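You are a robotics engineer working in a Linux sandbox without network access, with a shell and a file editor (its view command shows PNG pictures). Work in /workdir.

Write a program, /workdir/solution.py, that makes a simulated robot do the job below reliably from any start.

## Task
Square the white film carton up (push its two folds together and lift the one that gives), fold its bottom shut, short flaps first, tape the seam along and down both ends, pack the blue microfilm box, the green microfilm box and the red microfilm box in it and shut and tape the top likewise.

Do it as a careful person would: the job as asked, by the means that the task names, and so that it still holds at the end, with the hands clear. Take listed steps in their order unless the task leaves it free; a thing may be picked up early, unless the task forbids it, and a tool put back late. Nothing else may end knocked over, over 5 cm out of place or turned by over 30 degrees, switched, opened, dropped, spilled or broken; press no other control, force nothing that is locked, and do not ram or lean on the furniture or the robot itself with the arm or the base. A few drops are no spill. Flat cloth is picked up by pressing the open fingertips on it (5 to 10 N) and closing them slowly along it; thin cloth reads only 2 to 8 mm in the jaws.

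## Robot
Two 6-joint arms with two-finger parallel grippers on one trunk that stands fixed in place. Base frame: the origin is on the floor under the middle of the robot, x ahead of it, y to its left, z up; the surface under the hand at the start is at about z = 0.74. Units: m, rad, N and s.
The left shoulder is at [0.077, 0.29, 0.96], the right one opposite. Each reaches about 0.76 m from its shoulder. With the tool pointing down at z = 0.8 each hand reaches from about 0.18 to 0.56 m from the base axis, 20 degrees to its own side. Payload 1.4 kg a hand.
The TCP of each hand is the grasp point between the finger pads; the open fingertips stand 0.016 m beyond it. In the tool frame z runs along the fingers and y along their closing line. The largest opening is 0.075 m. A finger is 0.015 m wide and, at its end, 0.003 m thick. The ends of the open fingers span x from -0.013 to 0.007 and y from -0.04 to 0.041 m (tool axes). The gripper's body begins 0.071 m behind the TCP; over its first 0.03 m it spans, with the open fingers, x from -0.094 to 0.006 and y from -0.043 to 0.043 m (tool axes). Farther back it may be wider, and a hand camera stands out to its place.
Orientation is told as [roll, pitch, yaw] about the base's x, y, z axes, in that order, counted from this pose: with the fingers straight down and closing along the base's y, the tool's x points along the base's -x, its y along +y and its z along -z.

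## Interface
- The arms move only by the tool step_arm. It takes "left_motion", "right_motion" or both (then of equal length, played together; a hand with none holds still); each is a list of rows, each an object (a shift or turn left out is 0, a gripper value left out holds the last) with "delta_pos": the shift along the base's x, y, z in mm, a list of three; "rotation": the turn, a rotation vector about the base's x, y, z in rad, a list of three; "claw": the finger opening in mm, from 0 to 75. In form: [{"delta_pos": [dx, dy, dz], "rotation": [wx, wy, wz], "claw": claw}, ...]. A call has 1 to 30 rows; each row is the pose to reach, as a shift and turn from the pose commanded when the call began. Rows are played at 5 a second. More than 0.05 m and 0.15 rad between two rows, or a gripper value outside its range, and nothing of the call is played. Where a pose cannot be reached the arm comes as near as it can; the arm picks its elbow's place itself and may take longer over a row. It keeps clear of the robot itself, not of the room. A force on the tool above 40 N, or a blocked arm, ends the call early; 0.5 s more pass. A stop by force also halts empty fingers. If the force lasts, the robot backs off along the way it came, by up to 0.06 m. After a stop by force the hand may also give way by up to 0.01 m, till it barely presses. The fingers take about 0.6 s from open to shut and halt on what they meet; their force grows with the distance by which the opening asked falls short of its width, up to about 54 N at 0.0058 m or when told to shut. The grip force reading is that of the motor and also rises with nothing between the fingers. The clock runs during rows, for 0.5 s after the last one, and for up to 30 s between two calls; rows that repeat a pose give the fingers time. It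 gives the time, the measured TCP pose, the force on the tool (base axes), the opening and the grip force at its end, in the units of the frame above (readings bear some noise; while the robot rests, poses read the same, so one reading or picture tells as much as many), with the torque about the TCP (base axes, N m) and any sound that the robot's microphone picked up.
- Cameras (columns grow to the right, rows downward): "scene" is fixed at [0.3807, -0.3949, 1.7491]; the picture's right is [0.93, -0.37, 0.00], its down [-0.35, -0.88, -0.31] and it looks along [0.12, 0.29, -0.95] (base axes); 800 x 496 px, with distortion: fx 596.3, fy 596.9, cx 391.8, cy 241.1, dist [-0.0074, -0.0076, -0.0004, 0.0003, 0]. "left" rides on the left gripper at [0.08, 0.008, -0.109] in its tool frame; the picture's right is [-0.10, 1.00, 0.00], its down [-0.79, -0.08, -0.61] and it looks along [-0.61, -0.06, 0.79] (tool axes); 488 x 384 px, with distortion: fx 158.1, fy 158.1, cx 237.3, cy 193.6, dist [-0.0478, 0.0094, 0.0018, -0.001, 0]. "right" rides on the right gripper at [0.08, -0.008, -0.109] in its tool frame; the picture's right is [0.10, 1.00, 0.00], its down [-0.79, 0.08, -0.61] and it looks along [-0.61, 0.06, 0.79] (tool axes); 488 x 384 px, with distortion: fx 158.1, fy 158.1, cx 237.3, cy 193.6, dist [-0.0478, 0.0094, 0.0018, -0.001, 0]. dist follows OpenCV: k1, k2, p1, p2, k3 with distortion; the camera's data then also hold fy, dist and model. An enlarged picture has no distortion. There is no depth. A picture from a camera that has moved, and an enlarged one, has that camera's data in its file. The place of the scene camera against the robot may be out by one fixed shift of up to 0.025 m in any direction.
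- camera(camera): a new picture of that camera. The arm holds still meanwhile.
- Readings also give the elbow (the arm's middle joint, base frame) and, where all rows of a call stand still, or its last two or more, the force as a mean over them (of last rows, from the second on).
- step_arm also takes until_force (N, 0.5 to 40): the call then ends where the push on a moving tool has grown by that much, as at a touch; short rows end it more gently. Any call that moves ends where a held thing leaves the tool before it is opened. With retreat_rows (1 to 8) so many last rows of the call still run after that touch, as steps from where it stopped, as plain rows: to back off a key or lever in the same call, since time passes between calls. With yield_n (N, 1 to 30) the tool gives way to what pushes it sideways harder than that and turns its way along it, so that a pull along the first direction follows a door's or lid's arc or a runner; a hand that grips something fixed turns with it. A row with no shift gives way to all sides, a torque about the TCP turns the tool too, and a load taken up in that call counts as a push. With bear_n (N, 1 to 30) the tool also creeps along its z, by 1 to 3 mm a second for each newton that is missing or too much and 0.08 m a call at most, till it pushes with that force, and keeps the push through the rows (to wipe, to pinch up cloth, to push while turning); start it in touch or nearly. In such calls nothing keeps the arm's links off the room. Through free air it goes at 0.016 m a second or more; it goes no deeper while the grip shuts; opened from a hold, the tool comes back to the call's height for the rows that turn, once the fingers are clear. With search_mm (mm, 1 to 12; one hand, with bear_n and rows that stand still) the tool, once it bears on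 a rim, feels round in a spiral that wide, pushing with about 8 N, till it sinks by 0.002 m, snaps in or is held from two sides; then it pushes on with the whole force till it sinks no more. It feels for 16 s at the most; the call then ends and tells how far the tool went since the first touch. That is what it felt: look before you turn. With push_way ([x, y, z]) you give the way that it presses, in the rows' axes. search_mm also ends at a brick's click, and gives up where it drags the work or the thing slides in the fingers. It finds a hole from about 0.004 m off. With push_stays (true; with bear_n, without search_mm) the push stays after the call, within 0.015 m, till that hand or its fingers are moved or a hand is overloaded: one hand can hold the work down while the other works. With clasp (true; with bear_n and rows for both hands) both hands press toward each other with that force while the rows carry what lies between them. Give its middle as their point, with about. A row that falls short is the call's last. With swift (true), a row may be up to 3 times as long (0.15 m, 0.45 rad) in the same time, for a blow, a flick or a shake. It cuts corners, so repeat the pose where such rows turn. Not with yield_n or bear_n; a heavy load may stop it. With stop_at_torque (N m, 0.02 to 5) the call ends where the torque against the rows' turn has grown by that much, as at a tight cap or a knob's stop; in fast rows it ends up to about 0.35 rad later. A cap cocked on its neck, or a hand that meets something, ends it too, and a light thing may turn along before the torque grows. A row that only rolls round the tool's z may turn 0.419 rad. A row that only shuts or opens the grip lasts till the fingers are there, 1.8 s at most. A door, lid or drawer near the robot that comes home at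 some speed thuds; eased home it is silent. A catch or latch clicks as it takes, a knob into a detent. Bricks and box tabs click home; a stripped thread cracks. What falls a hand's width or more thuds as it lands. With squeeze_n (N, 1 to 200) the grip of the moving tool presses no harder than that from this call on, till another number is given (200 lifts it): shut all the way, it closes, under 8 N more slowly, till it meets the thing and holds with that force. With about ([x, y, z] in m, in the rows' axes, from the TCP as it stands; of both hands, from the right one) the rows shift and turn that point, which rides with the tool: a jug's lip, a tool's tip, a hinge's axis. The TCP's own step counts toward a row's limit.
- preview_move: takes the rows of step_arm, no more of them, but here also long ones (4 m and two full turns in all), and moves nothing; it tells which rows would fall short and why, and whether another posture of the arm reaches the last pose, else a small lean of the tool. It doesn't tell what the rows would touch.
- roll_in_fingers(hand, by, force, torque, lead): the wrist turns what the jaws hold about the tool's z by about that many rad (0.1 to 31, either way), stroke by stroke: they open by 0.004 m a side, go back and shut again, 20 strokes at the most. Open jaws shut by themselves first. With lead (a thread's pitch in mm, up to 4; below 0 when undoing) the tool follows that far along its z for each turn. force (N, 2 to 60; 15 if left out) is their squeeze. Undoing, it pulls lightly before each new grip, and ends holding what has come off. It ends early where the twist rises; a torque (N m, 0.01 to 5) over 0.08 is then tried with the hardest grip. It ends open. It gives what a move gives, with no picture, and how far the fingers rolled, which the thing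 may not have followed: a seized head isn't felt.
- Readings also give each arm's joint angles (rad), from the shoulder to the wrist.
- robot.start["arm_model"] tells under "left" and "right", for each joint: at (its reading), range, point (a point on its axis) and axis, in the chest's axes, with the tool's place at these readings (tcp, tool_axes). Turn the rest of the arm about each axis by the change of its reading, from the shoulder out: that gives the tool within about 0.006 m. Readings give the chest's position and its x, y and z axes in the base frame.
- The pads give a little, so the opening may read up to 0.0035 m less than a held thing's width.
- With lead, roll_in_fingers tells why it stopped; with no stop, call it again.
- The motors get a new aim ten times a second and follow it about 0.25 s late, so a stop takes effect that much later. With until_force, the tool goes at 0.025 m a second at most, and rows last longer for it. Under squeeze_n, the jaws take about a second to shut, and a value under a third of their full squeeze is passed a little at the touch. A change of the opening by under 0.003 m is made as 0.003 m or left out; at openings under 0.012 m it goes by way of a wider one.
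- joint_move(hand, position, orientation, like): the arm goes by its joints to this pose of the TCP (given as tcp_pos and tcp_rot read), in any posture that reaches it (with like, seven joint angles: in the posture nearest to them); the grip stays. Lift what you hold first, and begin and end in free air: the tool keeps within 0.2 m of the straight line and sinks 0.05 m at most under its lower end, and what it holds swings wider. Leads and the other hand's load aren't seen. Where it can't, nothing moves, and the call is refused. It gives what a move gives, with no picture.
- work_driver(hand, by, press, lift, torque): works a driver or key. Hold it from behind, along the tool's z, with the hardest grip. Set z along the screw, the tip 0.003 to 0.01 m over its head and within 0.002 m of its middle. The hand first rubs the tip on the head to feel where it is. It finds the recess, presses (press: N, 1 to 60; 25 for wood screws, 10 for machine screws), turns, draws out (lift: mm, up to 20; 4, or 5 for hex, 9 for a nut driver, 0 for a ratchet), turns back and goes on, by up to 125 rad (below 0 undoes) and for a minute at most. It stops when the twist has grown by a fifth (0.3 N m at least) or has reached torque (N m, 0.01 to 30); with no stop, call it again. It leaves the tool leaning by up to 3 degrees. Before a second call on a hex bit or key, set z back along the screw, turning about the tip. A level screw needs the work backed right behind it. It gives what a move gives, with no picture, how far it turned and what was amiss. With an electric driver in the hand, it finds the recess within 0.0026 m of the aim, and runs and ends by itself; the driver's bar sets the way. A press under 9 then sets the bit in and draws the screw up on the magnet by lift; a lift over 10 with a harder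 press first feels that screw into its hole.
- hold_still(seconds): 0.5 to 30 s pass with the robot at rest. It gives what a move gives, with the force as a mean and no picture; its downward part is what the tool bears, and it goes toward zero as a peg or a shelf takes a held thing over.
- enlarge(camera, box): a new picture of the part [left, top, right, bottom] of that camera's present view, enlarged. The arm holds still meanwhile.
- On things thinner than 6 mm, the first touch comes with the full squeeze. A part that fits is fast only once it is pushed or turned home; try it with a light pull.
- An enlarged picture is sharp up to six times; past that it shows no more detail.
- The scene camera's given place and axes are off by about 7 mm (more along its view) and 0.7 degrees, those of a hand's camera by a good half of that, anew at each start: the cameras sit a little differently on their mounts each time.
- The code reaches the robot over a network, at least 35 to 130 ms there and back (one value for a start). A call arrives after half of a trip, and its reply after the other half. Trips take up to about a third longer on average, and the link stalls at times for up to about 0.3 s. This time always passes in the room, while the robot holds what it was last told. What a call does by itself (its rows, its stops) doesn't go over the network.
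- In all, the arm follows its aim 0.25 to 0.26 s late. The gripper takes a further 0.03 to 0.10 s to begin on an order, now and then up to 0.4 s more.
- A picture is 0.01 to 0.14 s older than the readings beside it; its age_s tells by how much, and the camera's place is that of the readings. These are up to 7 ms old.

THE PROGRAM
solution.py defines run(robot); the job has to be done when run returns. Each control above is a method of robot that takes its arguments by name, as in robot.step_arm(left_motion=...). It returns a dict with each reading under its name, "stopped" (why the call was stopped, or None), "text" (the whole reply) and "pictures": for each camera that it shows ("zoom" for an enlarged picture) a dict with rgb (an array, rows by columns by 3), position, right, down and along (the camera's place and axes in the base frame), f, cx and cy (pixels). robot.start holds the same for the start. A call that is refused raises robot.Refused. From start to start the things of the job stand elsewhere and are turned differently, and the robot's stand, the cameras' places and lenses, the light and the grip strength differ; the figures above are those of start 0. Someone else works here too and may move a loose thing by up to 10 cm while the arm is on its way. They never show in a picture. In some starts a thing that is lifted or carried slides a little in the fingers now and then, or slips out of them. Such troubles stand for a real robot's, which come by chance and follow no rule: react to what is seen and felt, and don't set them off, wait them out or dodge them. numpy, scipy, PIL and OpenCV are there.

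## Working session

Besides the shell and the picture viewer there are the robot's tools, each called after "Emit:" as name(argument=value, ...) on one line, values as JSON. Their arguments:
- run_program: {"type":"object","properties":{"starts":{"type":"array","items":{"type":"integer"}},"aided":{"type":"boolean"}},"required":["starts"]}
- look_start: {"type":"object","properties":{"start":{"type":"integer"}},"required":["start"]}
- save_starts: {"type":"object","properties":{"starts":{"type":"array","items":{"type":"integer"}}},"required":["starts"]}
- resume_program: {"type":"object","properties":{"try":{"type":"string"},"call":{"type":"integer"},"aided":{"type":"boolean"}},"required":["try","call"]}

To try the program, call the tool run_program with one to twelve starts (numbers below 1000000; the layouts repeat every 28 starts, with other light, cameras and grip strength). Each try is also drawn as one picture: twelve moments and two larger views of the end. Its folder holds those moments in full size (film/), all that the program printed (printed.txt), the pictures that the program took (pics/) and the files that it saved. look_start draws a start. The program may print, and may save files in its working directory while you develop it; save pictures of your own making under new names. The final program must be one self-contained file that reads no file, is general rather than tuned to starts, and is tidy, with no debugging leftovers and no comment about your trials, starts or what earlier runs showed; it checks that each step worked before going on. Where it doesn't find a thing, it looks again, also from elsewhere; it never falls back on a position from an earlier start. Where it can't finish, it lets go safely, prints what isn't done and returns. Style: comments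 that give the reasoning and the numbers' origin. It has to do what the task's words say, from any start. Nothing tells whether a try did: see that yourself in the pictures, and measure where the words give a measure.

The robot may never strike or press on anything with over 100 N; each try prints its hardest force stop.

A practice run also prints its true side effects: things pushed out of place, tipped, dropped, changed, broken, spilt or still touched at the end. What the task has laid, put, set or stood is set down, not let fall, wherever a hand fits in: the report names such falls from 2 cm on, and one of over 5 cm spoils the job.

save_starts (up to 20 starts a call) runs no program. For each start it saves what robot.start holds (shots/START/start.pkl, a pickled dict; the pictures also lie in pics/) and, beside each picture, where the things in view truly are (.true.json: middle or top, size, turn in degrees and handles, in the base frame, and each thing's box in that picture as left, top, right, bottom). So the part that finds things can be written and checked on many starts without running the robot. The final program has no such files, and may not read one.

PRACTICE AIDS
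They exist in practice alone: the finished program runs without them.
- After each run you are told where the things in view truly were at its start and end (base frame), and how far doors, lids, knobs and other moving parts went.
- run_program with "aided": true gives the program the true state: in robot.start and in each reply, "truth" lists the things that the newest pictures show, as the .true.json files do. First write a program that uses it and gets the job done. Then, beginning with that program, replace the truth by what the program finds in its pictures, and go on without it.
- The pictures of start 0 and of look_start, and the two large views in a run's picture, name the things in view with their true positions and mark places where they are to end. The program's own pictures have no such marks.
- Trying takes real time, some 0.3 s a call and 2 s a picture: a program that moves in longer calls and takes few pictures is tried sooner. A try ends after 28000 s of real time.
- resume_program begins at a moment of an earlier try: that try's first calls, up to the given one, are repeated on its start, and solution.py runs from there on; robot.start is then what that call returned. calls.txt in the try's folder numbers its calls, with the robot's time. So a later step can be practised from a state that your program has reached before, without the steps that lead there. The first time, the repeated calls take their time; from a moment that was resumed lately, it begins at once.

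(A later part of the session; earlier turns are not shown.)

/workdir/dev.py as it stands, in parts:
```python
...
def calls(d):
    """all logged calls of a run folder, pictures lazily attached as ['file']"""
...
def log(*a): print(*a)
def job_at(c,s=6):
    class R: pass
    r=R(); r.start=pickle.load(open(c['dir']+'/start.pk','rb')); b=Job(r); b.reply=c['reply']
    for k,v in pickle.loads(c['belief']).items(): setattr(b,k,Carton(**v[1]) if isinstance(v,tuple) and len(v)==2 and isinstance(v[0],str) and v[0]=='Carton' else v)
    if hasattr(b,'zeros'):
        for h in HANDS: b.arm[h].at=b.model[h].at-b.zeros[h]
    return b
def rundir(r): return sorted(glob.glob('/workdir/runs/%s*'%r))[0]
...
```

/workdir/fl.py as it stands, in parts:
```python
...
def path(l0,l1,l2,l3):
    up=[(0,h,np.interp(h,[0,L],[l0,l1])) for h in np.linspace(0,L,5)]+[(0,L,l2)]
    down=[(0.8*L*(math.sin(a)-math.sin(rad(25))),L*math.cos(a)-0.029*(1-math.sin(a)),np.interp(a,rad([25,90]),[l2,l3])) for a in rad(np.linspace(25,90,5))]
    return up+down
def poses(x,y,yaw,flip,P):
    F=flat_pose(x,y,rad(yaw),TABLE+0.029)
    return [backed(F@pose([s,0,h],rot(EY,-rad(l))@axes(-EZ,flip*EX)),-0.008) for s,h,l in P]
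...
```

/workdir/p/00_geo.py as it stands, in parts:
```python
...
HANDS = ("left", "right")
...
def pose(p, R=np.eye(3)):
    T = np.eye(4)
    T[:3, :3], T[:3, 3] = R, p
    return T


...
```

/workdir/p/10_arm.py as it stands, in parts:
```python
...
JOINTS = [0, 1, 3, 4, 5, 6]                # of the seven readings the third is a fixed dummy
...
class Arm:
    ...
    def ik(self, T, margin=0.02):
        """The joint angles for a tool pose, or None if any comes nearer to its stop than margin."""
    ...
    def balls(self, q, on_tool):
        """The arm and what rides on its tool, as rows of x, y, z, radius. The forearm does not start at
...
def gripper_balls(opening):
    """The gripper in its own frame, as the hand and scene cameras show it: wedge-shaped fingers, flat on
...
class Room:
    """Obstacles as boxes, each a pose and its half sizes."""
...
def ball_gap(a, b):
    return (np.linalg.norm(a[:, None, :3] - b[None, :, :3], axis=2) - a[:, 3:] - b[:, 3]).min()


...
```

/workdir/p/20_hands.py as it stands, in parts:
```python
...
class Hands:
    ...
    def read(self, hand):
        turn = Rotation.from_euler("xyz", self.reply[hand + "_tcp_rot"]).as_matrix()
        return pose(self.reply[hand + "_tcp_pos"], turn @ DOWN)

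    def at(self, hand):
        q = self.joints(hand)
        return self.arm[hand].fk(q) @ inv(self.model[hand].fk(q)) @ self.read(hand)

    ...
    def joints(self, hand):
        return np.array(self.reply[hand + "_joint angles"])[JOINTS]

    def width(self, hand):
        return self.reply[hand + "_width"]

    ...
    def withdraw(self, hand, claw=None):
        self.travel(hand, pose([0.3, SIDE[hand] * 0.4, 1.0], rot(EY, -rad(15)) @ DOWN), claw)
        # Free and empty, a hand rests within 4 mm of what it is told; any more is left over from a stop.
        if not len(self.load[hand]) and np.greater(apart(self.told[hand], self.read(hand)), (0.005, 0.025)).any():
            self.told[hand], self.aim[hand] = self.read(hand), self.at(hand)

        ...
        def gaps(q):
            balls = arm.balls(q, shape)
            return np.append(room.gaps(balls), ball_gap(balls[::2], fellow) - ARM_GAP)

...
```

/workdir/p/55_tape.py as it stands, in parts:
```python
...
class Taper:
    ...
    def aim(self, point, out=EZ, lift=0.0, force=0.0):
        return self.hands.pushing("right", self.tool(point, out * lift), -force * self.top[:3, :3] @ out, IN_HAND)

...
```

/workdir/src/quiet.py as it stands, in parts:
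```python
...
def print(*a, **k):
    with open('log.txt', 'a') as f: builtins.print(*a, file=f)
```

View /workdir/v/a.jpg

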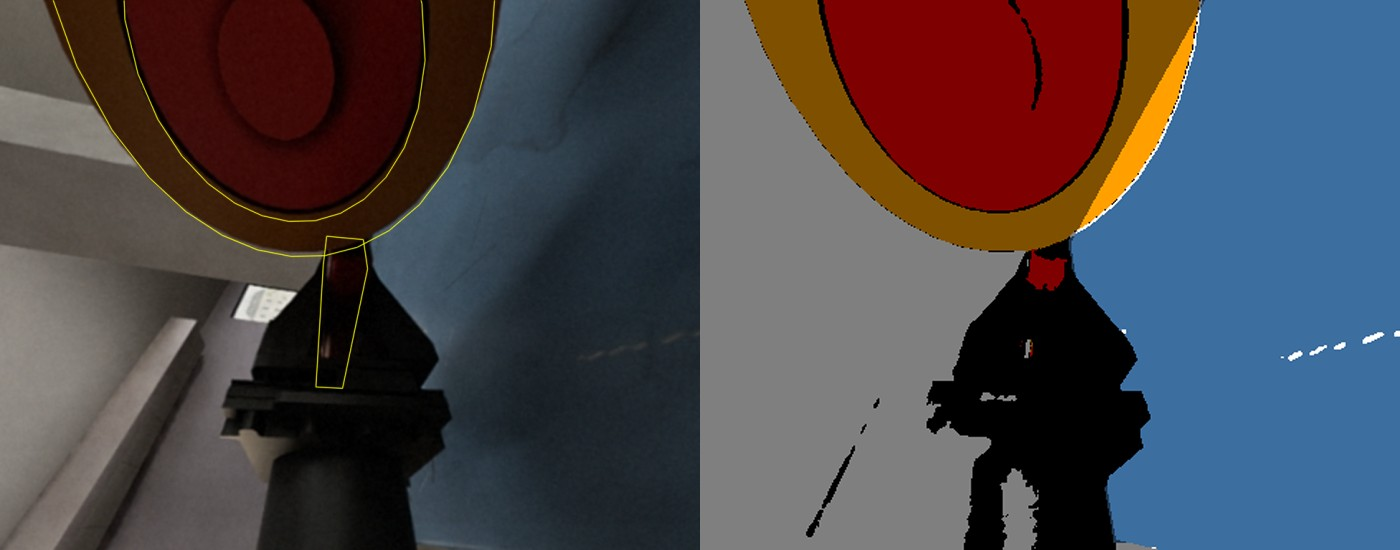

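```bash
cd /workdir && cat > /tmp/a.py <<'EOF'
exec(open('/workdir/dev.py').read())
d=rundir('103_start162'); C=calls(d)
for c in C:
    if c['name']=='step_arm' and (643<c['t']<651):
        cc=dict(c); cc['belief']=[k for k in C if k['belief'] and k['t']>c['t']][0]['belief']; b=job_at(cc)
        B={h:b.model[h].balls(b.joints(h),gripper_balls(b.width(h))) for h in HANDS}; n=len(gripper_balls(0))
        D=np.linalg.norm(B['left'][:,None,:3]-B['right'][None,:,:3],axis=2)-B['left'][:,3:]-B['right'][:,3]
        i,j=np.unravel_index(D.argmin(),D.shape)
        Bt={h:b.arm[h].balls(b.joints(h),gripper_balls(b.width(h))) for h in HANDS}
        print(round(c['t'],1),b.read('left')[:3,3],b.joints('left').round(2),b.read('right')[:3,3],'gap',round(D.min(),3),i-n,j-n,B['left'][i],B['right'][j],'true',round(ball_gap(Bt['left'],Bt['right']),3), 'half',round(ball_gap(Bt['left'][::2],Bt['right'][::2]),3))
print({h:np.degrees(b.zeros[h]).round(1) for h in HANDS})
b.aim['left']=b.at('left')
class R:
    pass
def mv(hand,poses,claw=None,**k):
    for T in poses[:8]:
        q=b.arm['left'].ik(T,-1); L=b.model['left'].balls(q,gripper_balls(0.0)); D=np.linalg.norm(L[:,None,:3]-B['right'][None,:,:3],axis=2)-L[:,3:]-B['right'][:,3]; i,j=np.unravel_index(D.argmin(),D.shape)
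        print(T[:3,3],q.round(2),round(D.min(),3),i-n,j-n,L[i],B['right'][j])
b.move=mv; b.withdraw('left')
EOF
python3 /tmp/a.py
```

```text
645.7 [ 0.403 -0.102  0.958] [0.83 0.63 1.16 0.78 1.61 0.54] [0.461 0.188 0.925] gap 0.047 -1 20 [ 0.281 -0.041  1.015  0.02 ] [ 0.171 -0.05   1.033  0.045] true 0.058 half 0.086
647.5 [ 0.403 -0.104  0.962] [0.84 0.62 1.17 0.75 1.61 0.55] [0.461 0.188 0.925] gap 0.047 -1 20 [ 0.281 -0.043  1.016  0.02 ] [ 0.171 -0.05   1.033  0.045] true 0.06 half 0.087
649.0 [ 0.402 -0.103  0.997] [0.84 0.65 0.97 0.94 1.61 0.54] [0.461 0.188 0.925] gap 0.038 -1 7 [ 0.28  -0.042  1.055  0.02 ] [0.197 0.009 1.059 0.04 ] true 0.051 half 0.085
650.1 [ 0.407 -0.068  1.016] [0.77 0.56 1.03 0.97 1.57 0.5 ] [0.461 0.189 0.925] gap 0.032 -1 7 [ 0.286 -0.007  1.075  0.02 ] [0.197 0.009 1.058 0.04 ] true 0.046 half 0.083
{'left': array([-1. ,  0.6, -0.7,  0.4,  0.3, -0.7]), 'right': array([ 1.4, -0.4, -0.5, -1.8,  1.9, -1.5])}
[ 0.429 -0.032  1.023] [0.72 0.51 1.07 0.97 1.58 0.47] 0.041 -1 8 [0.296 0.016 1.082 0.02 ] [0.208 0.035 1.037 0.04 ]
[ 0.44  -0.003  1.032] [0.66 0.46 1.11 0.97 1.59 0.45] 0.05 -1 8 [0.305 0.039 1.089 0.02 ] [0.208 0.035 1.037 0.04 ]
[0.449 0.026 1.04 ] [0.6  0.42 1.15 0.98 1.59 0.42] 0.062 -1 9 [0.312 0.063 1.095 0.02 ] [0.219 0.06  1.015 0.04 ]
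[0.456 0.056 1.048] [0.55 0.37 1.19 0.98 1.6  0.4 ] 0.072 -1 9 [0.316 0.086 1.101 0.02 ] [0.219 0.06  1.015 0.04 ]
[0.46  0.086 1.055] [0.49 0.32 1.23 0.98 1.61 0.37] 0.084 -1 9 [0.319 0.11  1.106 0.02 ] [0.219 0.06  1.015 0.04 ]
[0.463 0.116 1.062] [0.44 0.27 1.26 0.98 1.62 0.34] 0.094 -1 10 [0.32  0.133 1.11  0.02 ] [0.23  0.085 0.994 0.04 ]
[0.463 0.145 1.068] [0.38 0.23 1.3  0.98 1.63 0.32] 0.09 -1 2 [0.319 0.156 1.115 0.02 ] [0.295 0.232 0.996 0.033]
[0.461 0.174 1.073] [0.32 0.18 1.34 0.98 1.64 0.29] 0.082 -1 2 [0.316 0.178 1.118 0.02 ] [0.295 0.232 0.996 0.033]
```

```bash
cd /workdir && cat > /tmp/a.py <<'EOF'
exec(open('/workdir/dev.py').read())
for d in sorted(glob.glob('runs/0[89]*'))+sorted(glob.glob('runs/10*')):
    if not os.path.exists(d+'/log.txt'): continue
    ev=re.findall(r'([\d.]+) (\w+) hand out of reach.*?row \d+: ([^;]*); short by ([\d.]+)',open(d+'/log.txt').read())
    if not ev: continue
    C=calls(d)
    for t,h,why,s in ev[:3]:
        c=min((c for c in C if c['name']=='step_arm'),key=lambda c:abs(c['t']-float(t)))
        q=np.array(c['reply'][h+'_joint angles'])[JOINTS]; B=A[h].balls(q,gripper_balls(c['reply'][h+'_width']))
        R=Room({"shoulders": (pose([0, 0, 0.8]), (0.145, 0.7, 0.045))}); g=[R.gaps(b[None])[0] for b in B]; k=int(np.argmin(g))
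        print(d[5:],t,h,c['tag'][:20],why[-22:],s,'gap',round(g[k],3),k-len(gripper_balls(0)),B[k],q.round(2))
EOF
python3 /tmp/a.py
```

```text
085_start1 85.4 left moving the boxes asi pose from this posture 0.01 gap 0.07 14 [0.079 0.295 0.96  0.045] [0.24 1.25 0.38 1.28 2.26 1.54]
087_start5 66.9 right finding the things uld meet the other arm 0.033 gap 0.07 14 [ 0.072 -0.284  0.96   0.045] [ 0.94  1.04  0.88  0.93  2.7  -1.72]
088_start104 273.6 left squaring the carton  meet the robot's body 0.004 gap 0.02 -28 [ 0.175 -0.239  0.857  0.012] [ 1.35  0.94  1.33  0.45  1.99 -0.41]
088_start104 1307.5 right taping the top uld meet the other arm 0.004 gap 0.063 3 [0.226 0.102 0.908 0.04 ] [ 1.18  1.08  1.5  -0.99  2.72 -1.29]
088_start104 1308.3 left taping the top uld meet the other arm 0.008 gap 0.07 14 [0.072 0.284 0.96  0.045] [0.91 0.62 1.46 0.42 1.69 0.61]
089_start6 1.8 left  (1 is at the shoulder) 0.016 gap 0.07 14 [0.078 0.309 0.96  0.045] [-0.44  0.44  1.16  1.54  1.58 -0.44]
089_start6 7.6 right  (1 is at the shoulder) 0.012 gap 0.07 14 [ 0.074 -0.286  0.96   0.045] [0.77 0.45 1.15 1.54 1.57 0.77]
089_start6 26.2 left  (1 is at the shoulder) 0.008 gap 0.07 14 [0.069 0.318 0.96  0.045] [-1.08 -0.46  2.06  1.53  1.58 -1.07]
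103_start158 1221.4 right taping the top  meet the robot's body 0.004 gap 0.027 3 [0.19  0.139 0.895 0.04 ] [ 1.28  1.19  1.32 -0.99  2.8  -1.57]
103_start158 1222.2 right taping the top  meet the robot's body 0.008 gap 0.027 3 [0.19  0.139 0.895 0.04 ] [ 1.28  1.19  1.32 -0.99  2.8  -1.57]
103_start158 1365.5 right taping the top  meet the robot's body 0.007 gap 0.028 3 [0.209 0.145 0.868 0.04 ] [ 1.25  1.31  1.19 -0.98  2.76 -1.62]
103_start160 271.8 left squaring the carton  meet the robot's body 0.006 gap 0.02 -28 [ 0.174 -0.241  0.858  0.012] [ 1.34  0.94  1.32  0.44  1.97 -0.43]
103_start162 650.1 left taping the bottom uld meet the other arm 0.041 gap 0.07 14 [0.074 0.286 0.96  0.045] [0.77 0.56 1.03 0.97 1.57 0.5 ]
```

```bash
cd /workdir && python3 mk.py final && wc p/*.py solution.py && cat p/00_geo.py p/10_arm.py p/20_hands.py
```

```text
   119    563   3494 p/00_geo.py
   174   1217   8885 p/10_arm.py
   218   1477  11696 p/20_hands.py
   199   1652  10522 p/30_things.py
   215   1445  10784 p/35_view.py
    77    536   4138 p/37_fit.py
   316   2278  18627 p/40_eyes.py
   188   1239   9966 p/50_carry.py
    86    554   4371 p/55_tape.py
   594   3536  30872 p/60_job.py
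  2162  14333 111633 solution.py
  4348  28830 224988 total
"""Square up a flat carton, shut and tape its bottom, pack three boxes in it, and shut and tape its top.

The order of work:
 1. Measure the errors of the cameras and of the joints' readings, and find the things.
 2. Move the tape gun and the boxes out of the way, and square the carton up as it lies.
 3. Stand it bottom up, fold the bottom shut (short flaps first) and tape it: end wall, seam, end wall.
 4. Turn it over by way of its side, and stand the blue, the green and the red box in it.
 5. Shut and tape the top likewise, and put the gun back.

The arms are soft and their force readings are coarse. So a force is set by aiming beyond the contact, as
far as the joints' stiffness asks, and a contact is told by the tool staying behind its aim. Each step is
checked by sight, feel or ear; after a mishap the robot lets go, looks again and goes on from what is there.

Poses are 4 x 4 matrices in the base frame; lengths are in m and forces in N. Angles are in rad, except
those of flaps and of a hand's lean, which are in degrees.
"""

import math
import re
from contextlib import suppress
from dataclasses import dataclass, replace
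import cv2
import numpy as np
from scipy.optimize import least_squares
from scipy.spatial.transform import Rotation

EX, EY, EZ = np.eye(3)
DOWN = np.diag([-1.0, 1.0, -1.0])          # tool axes at roll = pitch = yaw = 0
HANDS = ("left", "right")
SIDE = {"left": 1.0, "right": -1.0}        # sign of y on each hand's own side
OTHER = {"left": "right", "right": "left"}
TIP = np.array([0.0, 0.0, 0.016])          # fingertips in the tool frame
rad = np.radians


class Failed(Exception):
    """A step that did not work."""


# ---------------------------------------------------------------- geometry

def unit(v):
    v = np.asarray(v, float)
    return v / np.linalg.norm(v)


def rot(axis, angle):
    return cv2.Rodrigues(unit(axis) * angle)[0]


def rotvec(R):
    return Rotation.from_matrix(R).as_rotvec()


def pose(p, R=np.eye(3)):
    T = np.eye(4)
    T[:3, :3], T[:3, 3] = R, p
    return T


def inv(T):
    return pose(-T[:3, :3].T @ T[:3, 3], T[:3, :3].T)


def app(T, points):
    return np.asarray(points, float) @ T[:3, :3].T + T[:3, 3]


def axes(z, x):
    """The rotation whose z is as given and whose x is as near to the given one as can be."""
    z = unit(z)
    x = unit(np.asarray(x, float) - z * np.dot(x, z))
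    return np.column_stack([x, np.cross(z, x), z])


def tip_pose(p, R, tip=TIP):
    """The tool pose that brings the tool's point `tip` to p."""
    return pose(np.asarray(p, float) - R @ np.asarray(tip, float), R)


def moved(T, shift):
    return pose(T[:3, 3] + shift, T[:3, :3])


def raised(T, height):
    return moved(T, EZ * height)


def backed(T, distance):
    return moved(T, -T[:3, 2] * distance)


def between(A, B, f):
    turn = rotvec(B[:3, :3] @ A[:3, :3].T)
    return pose(A[:3, 3] + f * (B[:3, 3] - A[:3, 3]), cv2.Rodrigues(turn * f)[0] @ A[:3, :3])


def apart(A, B):
    """Distance and angle between two poses."""
    cosine = (np.trace(A[:3, :3].T @ B[:3, :3]) - 1) / 2
    return np.linalg.norm(A[:3, 3] - B[:3, 3]), math.acos(min(1.0, max(-1.0, cosine)))


def close_to(A, B, distance, degrees):
    return np.less(apart(A, B), (distance, rad(degrees))).all()


def wrap(angle, period=2 * np.pi):
    return (angle + period / 2) % period - period / 2


def flat_pose(x, y, yaw, z=0.0):
    return pose([x, y, z], rot(EZ, yaw))


def yaw_of(T):
    return math.atan2(T[1, 0], T[0, 0])


# ---------------------------------------------------------------- the arms

JOINTS = [0, 1, 3, 4, 5, 6]                # of the seven readings the third is a fixed dummy
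STIFFNESS = np.array([300, 350, 350, 17, 13.5, 11.5])     # N m / rad: joint torque over lag, as read


class Arm:
    """Kinematics from robot.start: a yaw joint, three parallel pitch joints, a wrist yaw and a roll."""

    def __init__(self, start, hand):
        model = start["arm_model"][hand]
        chest = pose(start["chest position"], np.array(start["chest axes"]).T)
        self.at = np.array(model["at"])[JOINTS]
        self.axis = np.array([unit(chest[:3, :3] @ model["axis"][i]) for i in JOINTS])
        self.point = app(chest, np.array(model["point"])[JOINTS])
        self.lo, self.hi = np.array(model["range"])[JOINTS].T
        tool = np.array(model["tool_axes"])
        self.tool = chest @ pose(model["tcp"], axes(tool[2], tool[0]))
        # The last two axes meet in the wrist point, which is fixed in the tool and lies in the arm's plane.
        self.point[4] += self.axis[4] * np.dot(self.point[5] - self.point[4], self.axis[4])
        self.wrist = app(inv(self.tool), self.point[4])
        self.heading = math.atan2(*(self.point[3] - self.point[0])[1::-1])
        plane = (self.point - self.point[0]) @ rot(EZ, self.heading)
        self.shoulder = plane[1, [0, 2]]
        links = np.diff(plane[1:5, [0, 2]], axis=0)
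        self.length, self.slope = np.hypot(*links.T), np.arctan2(links[:, 1], links[:, 0])
        self.sense = -np.sign(self.axis[1:4] @ rot(EZ, self.heading)[:, 1])

    def chain(self, q):
        """The tool's pose, and the joints' places and axes."""
        T, points, directions = np.eye(4), [], []
        for axis, point, turn in zip(self.axis, self.point, q - self.at):
            points.append(T[:3, :3] @ point + T[:3, 3])
            directions.append(T[:3, :3] @ axis)
            R = cv2.Rodrigues(axis * turn)[0]
            T = T @ pose(point - R @ point, R)
        return T @ self.tool, np.array(points), np.array(directions)

    def fk(self, q):
        return self.chain(q)[0]

    def ik(self, T, margin=0.02):
        """The joint angles for a tool pose, or None if any comes nearer to its stop than margin."""
        wrist = app(T, self.wrist) - self.point[0]
        heading = math.atan2(wrist[1], wrist[0])
        along = T[:3, 2] @ rot(EZ, heading)
        pitch = math.atan2(along[2], along[0])
        r = math.hypot(wrist[0], wrist[1]) - self.shoulder[0] - self.length[2] * math.cos(pitch)
        h = wrist[2] - self.shoulder[1] - self.length[2] * math.sin(pitch)
        a, b = self.length[:2]
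        cosine = (r * r + h * h - a * a - b * b) / (2 * a * b)
        if abs(cosine) > 0.985:            # a straight elbow has no stiffness along the arm to plan on
            return None
        bend = math.acos(cosine)
        upper = math.atan2(h, r) + math.atan2(b * math.sin(bend), a + b * cosine)
        change = wrap(np.array([upper, upper - bend, pitch]) - self.slope)
        q = self.at.copy()
        q[0] += wrap(heading - self.heading) * np.sign(self.axis[0, 2])
        q[1:4] += self.sense * wrap(np.diff(change, prepend=0.0))
        if np.any(q[:4] < self.lo[:4] + margin) or np.any(q[:4] > self.hi[:4] - margin):
            return None
        # What is left of the orientation is a turn about the fifth axis and then one about the sixth.
        rest = self.tool[:3, :3] @ self.fk(q)[:3, :3].T @ T[:3, :3] @ self.tool[:3, :3].T
        five, six = self.axis[4:]
        turn = math.atan2(np.dot(np.cross(six, rest @ six), five), np.dot(six, rest @ six))
        rest = rot(five, -turn) @ rest
        q[4] += turn
        q[5] = wrap(q[5] + math.atan2(np.dot(np.cross(five, rest @ five), six), np.dot(five, rest @ five)))
        return q if np.all(q > self.lo + margin) and np.all(q < self.hi - margin) else None

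    def slack(self, T):
        """How far the joint nearest to its stop is from it at this pose."""
        q = self.ik(T, 0.0)
        return -1.0 if q is None else np.minimum(q - self.lo, self.hi - q).min()

    def against(self, T, loads):
        """The pose to ask for so that the tool comes to rest at T under these loads, each a point of the
        tool and the force on it. The joints give like springs, so this also sets the force of a push."""
        q = self.ik(T, -1.0)
        if q is None:
            raise Failed("a pose is out of reach")
        _, points, directions = self.chain(q)
        torque = sum((np.cross(app(T, at) - points, force) * directions).sum(1) for at, force in loads)
        return self.fk(q - torque / STIFFNESS)

    def balls(self, q, on_tool):
        """The arm and what rides on its tool, as rows of x, y, z, radius. The forearm does not start at
        the elbow's axis but from a housing 0.06 m out from it; the fifth joint's motor stands out, too."""
        T, joint, directions = self.chain(q)
        line = joint[3] - joint[2]
        corner = joint[2] + 0.057 * line - 0.23 * self.sense[1] * np.cross(line, directions[2])
        motor = unit(np.cross(directions[3], joint[4] - joint[3])) * self.sense[2]
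        links = [np.c_[np.linspace(a, b, n), np.full(n, radius)] for a, b, n, radius in (
            (joint[4], joint[4] + 0.07 * motor, 3, 0.033), (joint[3], joint[4], 3, 0.04),
            (corner, joint[3], 8, 0.04), (joint[1], joint[2], 7, 0.045))]
        return np.vstack([moved_balls(T, on_tool)] + links)


def gripper_balls(opening):
    """The gripper in its own frame, as the hand and scene cameras show it: wedge-shaped fingers, flat on
    the +x side and slanted on the other, then the rail, the motor, the wrist and the camera on its stalk."""
    balls = []
    for z in (0.016, 0.006, -0.005, -0.018, -0.032, -0.046, -0.06):
        slant = np.interp(-z, [-0.016, 0.03, 0.06], [-0.006, -0.045, -0.095])
        thick = np.interp(-z, [-0.016, 0.009, 0.065], [0.003, 0.007, 0.026])
        for x in np.linspace(slant, 0.007, int((0.007 - slant) / 0.022) + 2):
            balls += [(x, s * (opening / 2 + t), z, 0.0) for s in (-1, 1) for t in (0.0, thick)]
    balls += [(x, y, -0.081, 0.012) for x in np.linspace(-0.085, -0.005, 5) for y in np.linspace(-0.033, 0.033, 4)]
    balls += [(-0.044, 0, z, 0.032) for z in (-0.11, -0.135, -0.167)]
    balls += [(x, 0, -0.122, 0.01) for x in (0.0, 0.02, 0.04, 0.06)] + [(0.087, 0, -0.12, 0.02)]
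    return np.array(balls)


class Room:
    """Obstacles as boxes, each a pose and its half sizes."""

    def __init__(self, boxes):
        self.names = list(boxes)
        self.R = np.array([T[:3, :3] for T, _ in boxes.values()])
        self.middle = np.array([T[:3, 3] for T, _ in boxes.values()])
        self.half = np.array([half for _, half in boxes.values()], float)

    def gaps(self, balls):
        """How far each box is from the nearest ball."""
        d = np.abs((balls[None, :, :3] - self.middle[:, None]) @ self.R) - self.half[:, None]
        return (np.linalg.norm(np.maximum(d, 0), axis=2) + np.minimum(d.max(2), 0) - balls[:, 3]).min(1)


def moved_balls(T, balls):
    return np.c_[app(T, balls[:, :3]), balls[:, 3]]


def ball_gap(a, b):
    return (np.linalg.norm(a[:, None, :3] - b[None, :, :3], axis=2) - a[:, 3:] - b[:, 3]).min()


def find_way(start, goal, free, lo, hi):
    """Joint angles leading from start to goal through free postures: straight if that is free, else by
    two trees grown toward each other (RRT-connect), and then with its corners cut."""
    def clear(a, b):
        n = int(np.abs(b - a).max() / 0.04) + 1
        order = sorted(range(1, n + 1), key=lambda i: -(i & -i))      # coarse to fine, to fail early
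        return all(free(a + (b - a) * i / n) for i in order)

    def grow(tree, target):
        i = int(np.argmin(np.linalg.norm(np.array([path[-1] for path in tree]) - target, axis=1)))
        step = target - tree[i][-1]
        q = tree[i][-1] + step * min(1.0, 0.35 / max(np.abs(step).max(), 1e-9))
        if not clear(tree[i][-1], q):
            return None
        tree.append(tree[i] + [q])
        return q

    if clear(start, goal):
        return [start, goal]
    dice = np.random.default_rng(0)
    trees = [[start]], [[goal]]
    for k in range(1500):
        one, other = trees[k % 2], trees[1 - k % 2]
        around = start + (goal - start) * dice.random()
        q = grow(one, np.clip(around + dice.normal(0, 0.4 + k / 600, 6), lo, hi))
        met = q
        while met is not None:
            met = grow(other, q)
            if met is not None and np.allclose(met, q):
                way = trees[0][-1] + trees[1][-1][-2::-1]
                for _ in range(40):
                    i, j = sorted(dice.integers(0, len(way), 2))
                    if j > i + 1 and clear(way[i], way[j]):
                        way = way[:i + 1] + way[j:]
                return way
    return None




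# ---------------------------------------------------------------- moving

ARM_GAP = 0.03                             # the robot refuses to bring its arms much nearer to each other
NO_BALLS = np.zeros((0, 4))
LONGEST_ROW = 0.048, 0.145                 # m and rad, just within what the robot accepts
FELL_SHORT = re.compile(r"(\w+) hand out of reach.*?row (\d+).*?short by ([\d.]+) m and ([\d.]+)")


def rows_along(ways, step, turn):
    """Rows, each a pose for every hand, that lead them together through their lists of poses."""
    rows = []
    for k in range(min(map(len, ways.values())) - 1):
        n = max(1, math.ceil(max(max(np.divide(apart(w[k], w[k + 1]), (step, turn))) for w in ways.values())))
        rows += [{h: between(w[k], w[k + 1], (i + 1) / n) for h, w in ways.items()} for i in range(n)]
    return rows


class Hands:
    """Both arms: what they were last told, where they are, and moves along lines or round obstacles."""

    def __init__(self, robot):
        self.robot = robot
        self.reply = robot.start
        # The robot's own model of each arm gives poses as they are read and told. Ours gives them as they
        # truly are, once the zeros of its joints are known; all but `read` and `told` goes by ours.
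        self.model = {h: Arm(robot.start, h) for h in HANDS}
        self.arm = {h: Arm(robot.start, h) for h in HANDS}
        self.told = {h: self.read(h) for h in HANDS}
        self.aim = dict(self.told)
        self.load = {h: NO_BALLS for h in HANDS}               # balls of what is carried, in the tool frame
        self.weight = {h: [] for h in HANDS}                   # and its weight as a load
        self.pressing = set()                                  # hands that stay where they bear on something
        self.heard = ""                                        # the sounds during the last move

    def obstacles(self):
        return {}

    def read(self, hand):
        turn = Rotation.from_euler("xyz", self.reply[hand + "_tcp_rot"]).as_matrix()
        return pose(self.reply[hand + "_tcp_pos"], turn @ DOWN)

    def at(self, hand):
        q = self.joints(hand)
        return self.arm[hand].fk(q) @ inv(self.model[hand].fk(q)) @ self.read(hand)

    def as_read(self, hand, T):
        q = self.arm[hand].ik(T, -1.0)
        if q is None:
            raise Failed("a pose is out of reach")
        return self.model[hand].fk(q)

    def set_zeros(self, hand, zeros):
        self.arm[hand].at = self.model[hand].at - zeros
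        self.aim[hand] = self.at(hand)

    def joints(self, hand):
        return np.array(self.reply[hand + "_joint angles"])[JOINTS]

    def width(self, hand):
        return self.reply[hand + "_width"]

    def shape(self, hand, opening=None):
        return np.vstack([gripper_balls(self.width(hand) if opening is None else opening), self.load[hand]])

    def carry(self, hand, grip=None, balls=NO_BALLS, weight=0.0, middle=(0, 0, 0)):
        """Note what a hand holds; grip is the tool's pose in the thing's frame."""
        back = np.eye(4) if grip is None else inv(grip)
        self.load[hand] = moved_balls(back, balls)
        self.weight[hand] = [(app(back, middle), -weight * EZ)]

    def pushing(self, hand, T, force=(0, 0, 0), at=TIP):
        """The aim with which the tool rests at T, bears what it carries and pushes with this force."""
        return self.arm[hand].against(T, self.weight[hand] + [(at, -np.asarray(force, float))])

    def wait(self, seconds):
        self.reply = self.robot.hold_still(seconds=seconds)

    def go(self, left=None, right=None, step=0.03, turn=0.1, claw=None, rest=0, **options):
        """Straight moves through one pose or a list of them for each hand, by step and turn a row, with
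        `rest` still rows at the end. claw gives openings in m."""
        claw = claw or {}
        goals = {h: T if isinstance(T, list) else [T] for h, T in zip(HANDS, (left, right)) if T is not None}
        ways = {h: [self.told[h]] + [self.as_read(h, T) for T in goals[h]] for h in goals}
        count = max([len(w) for w in ways.values()] + [2])
        ways.update({h: [self.told[h]] * count for h in claw if h not in ways})
        rows = rows_along(ways, step, turn)
        rows += rows[-1:] * rest
        self.heard = ""
        try:
            while rows := rows[self.play(rows[:30], claw, options):]:
                rows[:1] = rows_along({h: [self.told[h], rows[0][h]] for h in ways}, *LONGEST_ROW)
        except Failed:
            self.aim.update({h: self.at(h) for h in goals})
            raise
        self.aim.update({h: goals[h][-1] for h in goals})

    def play(self, rows, claw, options):
        """One call of the robot; returns how many of the rows are done with."""
        told, read = dict(self.told), {h: self.read(h) for h in HANDS}
        motion = {h + "_motion": [{"delta_pos": (1e3 * (row[h][:3, 3] - told[h][:3, 3])).tolist(),
                                   "rotation": rotvec(row[h][:3, :3] @ told[h][:3, :3].T).tolist(),
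                                   **({"claw": 1e3 * claw[h]} if h in claw else {})} for row in rows]
                  for h in rows[0]}
        self.reply = self.robot.step_arm(**motion, **options)
        self.heard += str(self.reply.get("heard", ""))
        if why := self.reply["stopped"]:
            # The robot counts on from where both tools were at the stop, so a resting hand has let up, too.
            self.told = {**read, **{h: self.read(h) for h in rows[0]}}
            for h in HANDS:
                if h not in rows[0] and apart(read[h], told[h])[0] > 0.003:
                    self.play(rows_along({h: [read[h], told[h]]}, 0.008, 0.05), {}, {})
            if "left the tool" not in why or any(len(self.load[h]) for h in rows[0]):
                raise Failed("a move was cut short: " + why.split(";")[0])
            # A flap sliding off an empty hand counts as a lost load, too; that move simply goes on.
            return int(re.search(r"row (\d+)", why).group(1)) - 1
        # A row that falls short is the call's last, and the robot counts on from as far as it got.
        short = FELL_SHORT.findall(self.reply["text"])
        done = min([int(row) for _, row, _, _ in short] + [len(rows)])
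        self.told.update(rows[done - 1])
        for h, _, *lack in short:
            before, lack = ([told] + rows)[done - 1][h], np.array(lack, float)
            # The lack is rounded to a millimetre and a degree, so these count alike: 17 rad to the metre.
            share = np.dot(lack, (17, 1)) / (np.dot(apart(before, self.told[h]), (17, 1)) + 1e-6)
            self.told[h] = between(self.told[h], before, min(share, 1.0))
        if any(float(shift) > 0.006 or float(turn) > 0.04 for _, _, shift, turn in short):
            raise Failed("the %s arm does not get where it should" % short[0][0])
        return done

    def move(self, hand, poses, claw=None, **options):
        self.go(**{hand: poses}, claw=None if claw is None else {hand: claw}, **options)

    def jaws(self, hand, opening, **options):
        self.go(claw={hand: opening}, rest=2, **options)

    def bear(self, hand, force):
        """Push with this force, and no other, from where the tool is, and stay there."""
        self.move(hand, self.pushing(hand, self.at(hand), force), step=0.008, rest=1)
        self.pressing.add(hand)

    def let_up(self, hand):
        self.pressing.discard(hand)
        self.move(hand, self.at(hand), step=0.008, rest=1)
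        self.move(hand, raised(self.aim[hand], 0.04), step=0.01)

    def catch_up(self, ends):
        """Soft arms trail what friction holds back, so add what these hands still lack of their ends."""
        for _ in range(3):
            self.go(**{h: moved(self.aim[h], (T - self.at(h))[:3, 3] * [1, 1, 0]) for h, T in ends.items()},
                    step=0.006, rest=2)

    def room(self, ignore=()):
        return Room({name: box for name, box in self.obstacles().items() if not name.startswith(tuple(ignore))})

    def clearance(self, hand, poses, shape, room, margin=0.06):
        """The least gap to the obstacles over these poses; -1 if one of them is out of reach."""
        joints = []
        for T in poses:
            joints.append(self.arm[hand].ik(T, margin))
            if joints[-1] is None:
                return -1.0
        return min(room.gaps(self.arm[hand].balls(q, shape)).min() for q in joints)

    def gap(self, hand, name, T=None):
        """How near the hand and its load are to the obstacles of this name."""
        room = Room({key: box for key, box in self.obstacles().items() if key.startswith(name)})
        return room.gaps(moved_balls(self.at(hand) if T is None else T, self.shape(hand))).min()

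    def back_off(self, hand):
        """Draw the hand back along its fingers, upward or aside, whichever way is the most open."""
        T = self.at(hand)
        ways = [[moved(T, way * d) for d in (0.012, 0.025, 0.04, 0.055)]
                for way in (-T[:3, 2], EZ, unit(EZ - T[:3, 2] * 1.01), SIDE[hand] * EY, -EX)]
        ways = [way for way in ways if self.arm[hand].slack(way[-1]) > 0.03] or ways[:1]
        way = max(ways, key=lambda way: sum(self.gap(hand, "", T) for T in way))
        self.move(hand, self.pushing(hand, way[-1]), step=0.012)

    def withdraw(self, hand, claw=None):
        self.travel(hand, pose([0.3, SIDE[hand] * 0.4, 1.0], rot(EY, -rad(15)) @ DOWN), claw)
        # Free and empty, a hand rests within 4 mm of what it is told; any more is left over from a stop.
        if not len(self.load[hand]) and np.greater(apart(self.told[hand], self.read(hand)), (0.005, 0.025)).any():
            self.told[hand], self.aim[hand] = self.read(hand), self.at(hand)

    def travel(self, hand, goal, claw=None, ignore=(), margin=0.025, step=0.04):
        """Bring one hand to a pose, round the obstacles and the other arm."""
        arm, other = self.arm[hand], OTHER[hand]
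        goal = self.pushing(hand, goal)
        start, end = arm.ik(self.aim[hand], -0.01), arm.ik(goal, 0.0)
        if end is None:
            raise Failed("a pose is out of the %s arm's reach" % hand)
        start = self.joints(hand) if start is None else start
        room = self.room(ignore)
        shape = self.shape(hand) if claw is None else np.vstack([self.shape(hand), gripper_balls(claw)])
        fellow = self.arm[other].balls(self.joints(other), self.shape(other))[::2]

        def gaps(q):
            balls = arm.balls(q, shape)
            return np.append(room.gaps(balls), ball_gap(balls[::2], fellow) - ARM_GAP)

        # What is nearer than the margin at either end may be passed as near as that, but only near that end.
        ends = [(q, np.minimum(gaps(q), margin) - 0.003) for q in (start, end)]
        if ends[1][1].min() < -0.015:
            log("    goal", dict(zip(room.names + ["arm"], gaps(end).round(3))))  #D
            raise Failed("the %s arm has no room at its goal" % hand)

        def free(q):
            need = np.min([least + 0.06 * np.abs(q - there).max() for there, least in ends], axis=0)
            return np.all(gaps(q) > np.minimum(need, np.maximum(ends[0][1], ends[1][1])))

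        way = find_way(start, end, free, np.maximum(arm.lo + 0.05, [-1.6, -1, 0.4, -2, 0, -3]), arm.hi - 0.05)
        if way is None:
            raise Failed("no free way for the %s arm" % hand)
        poses = []
        for a, b in zip(way, way[1:]):
            n = int(max(np.abs(b - a).max() / 0.09, apart(arm.fk(a), arm.fk(b))[0] / (0.8 * step))) + 1
            poses += [arm.fk(a + (b - a) * (i + 1) / n) for i in range(n)] + [arm.fk(b)]
        self.move(hand, poses[:-1], claw, step=step + 0.008, turn=LONGEST_ROW[1])
```

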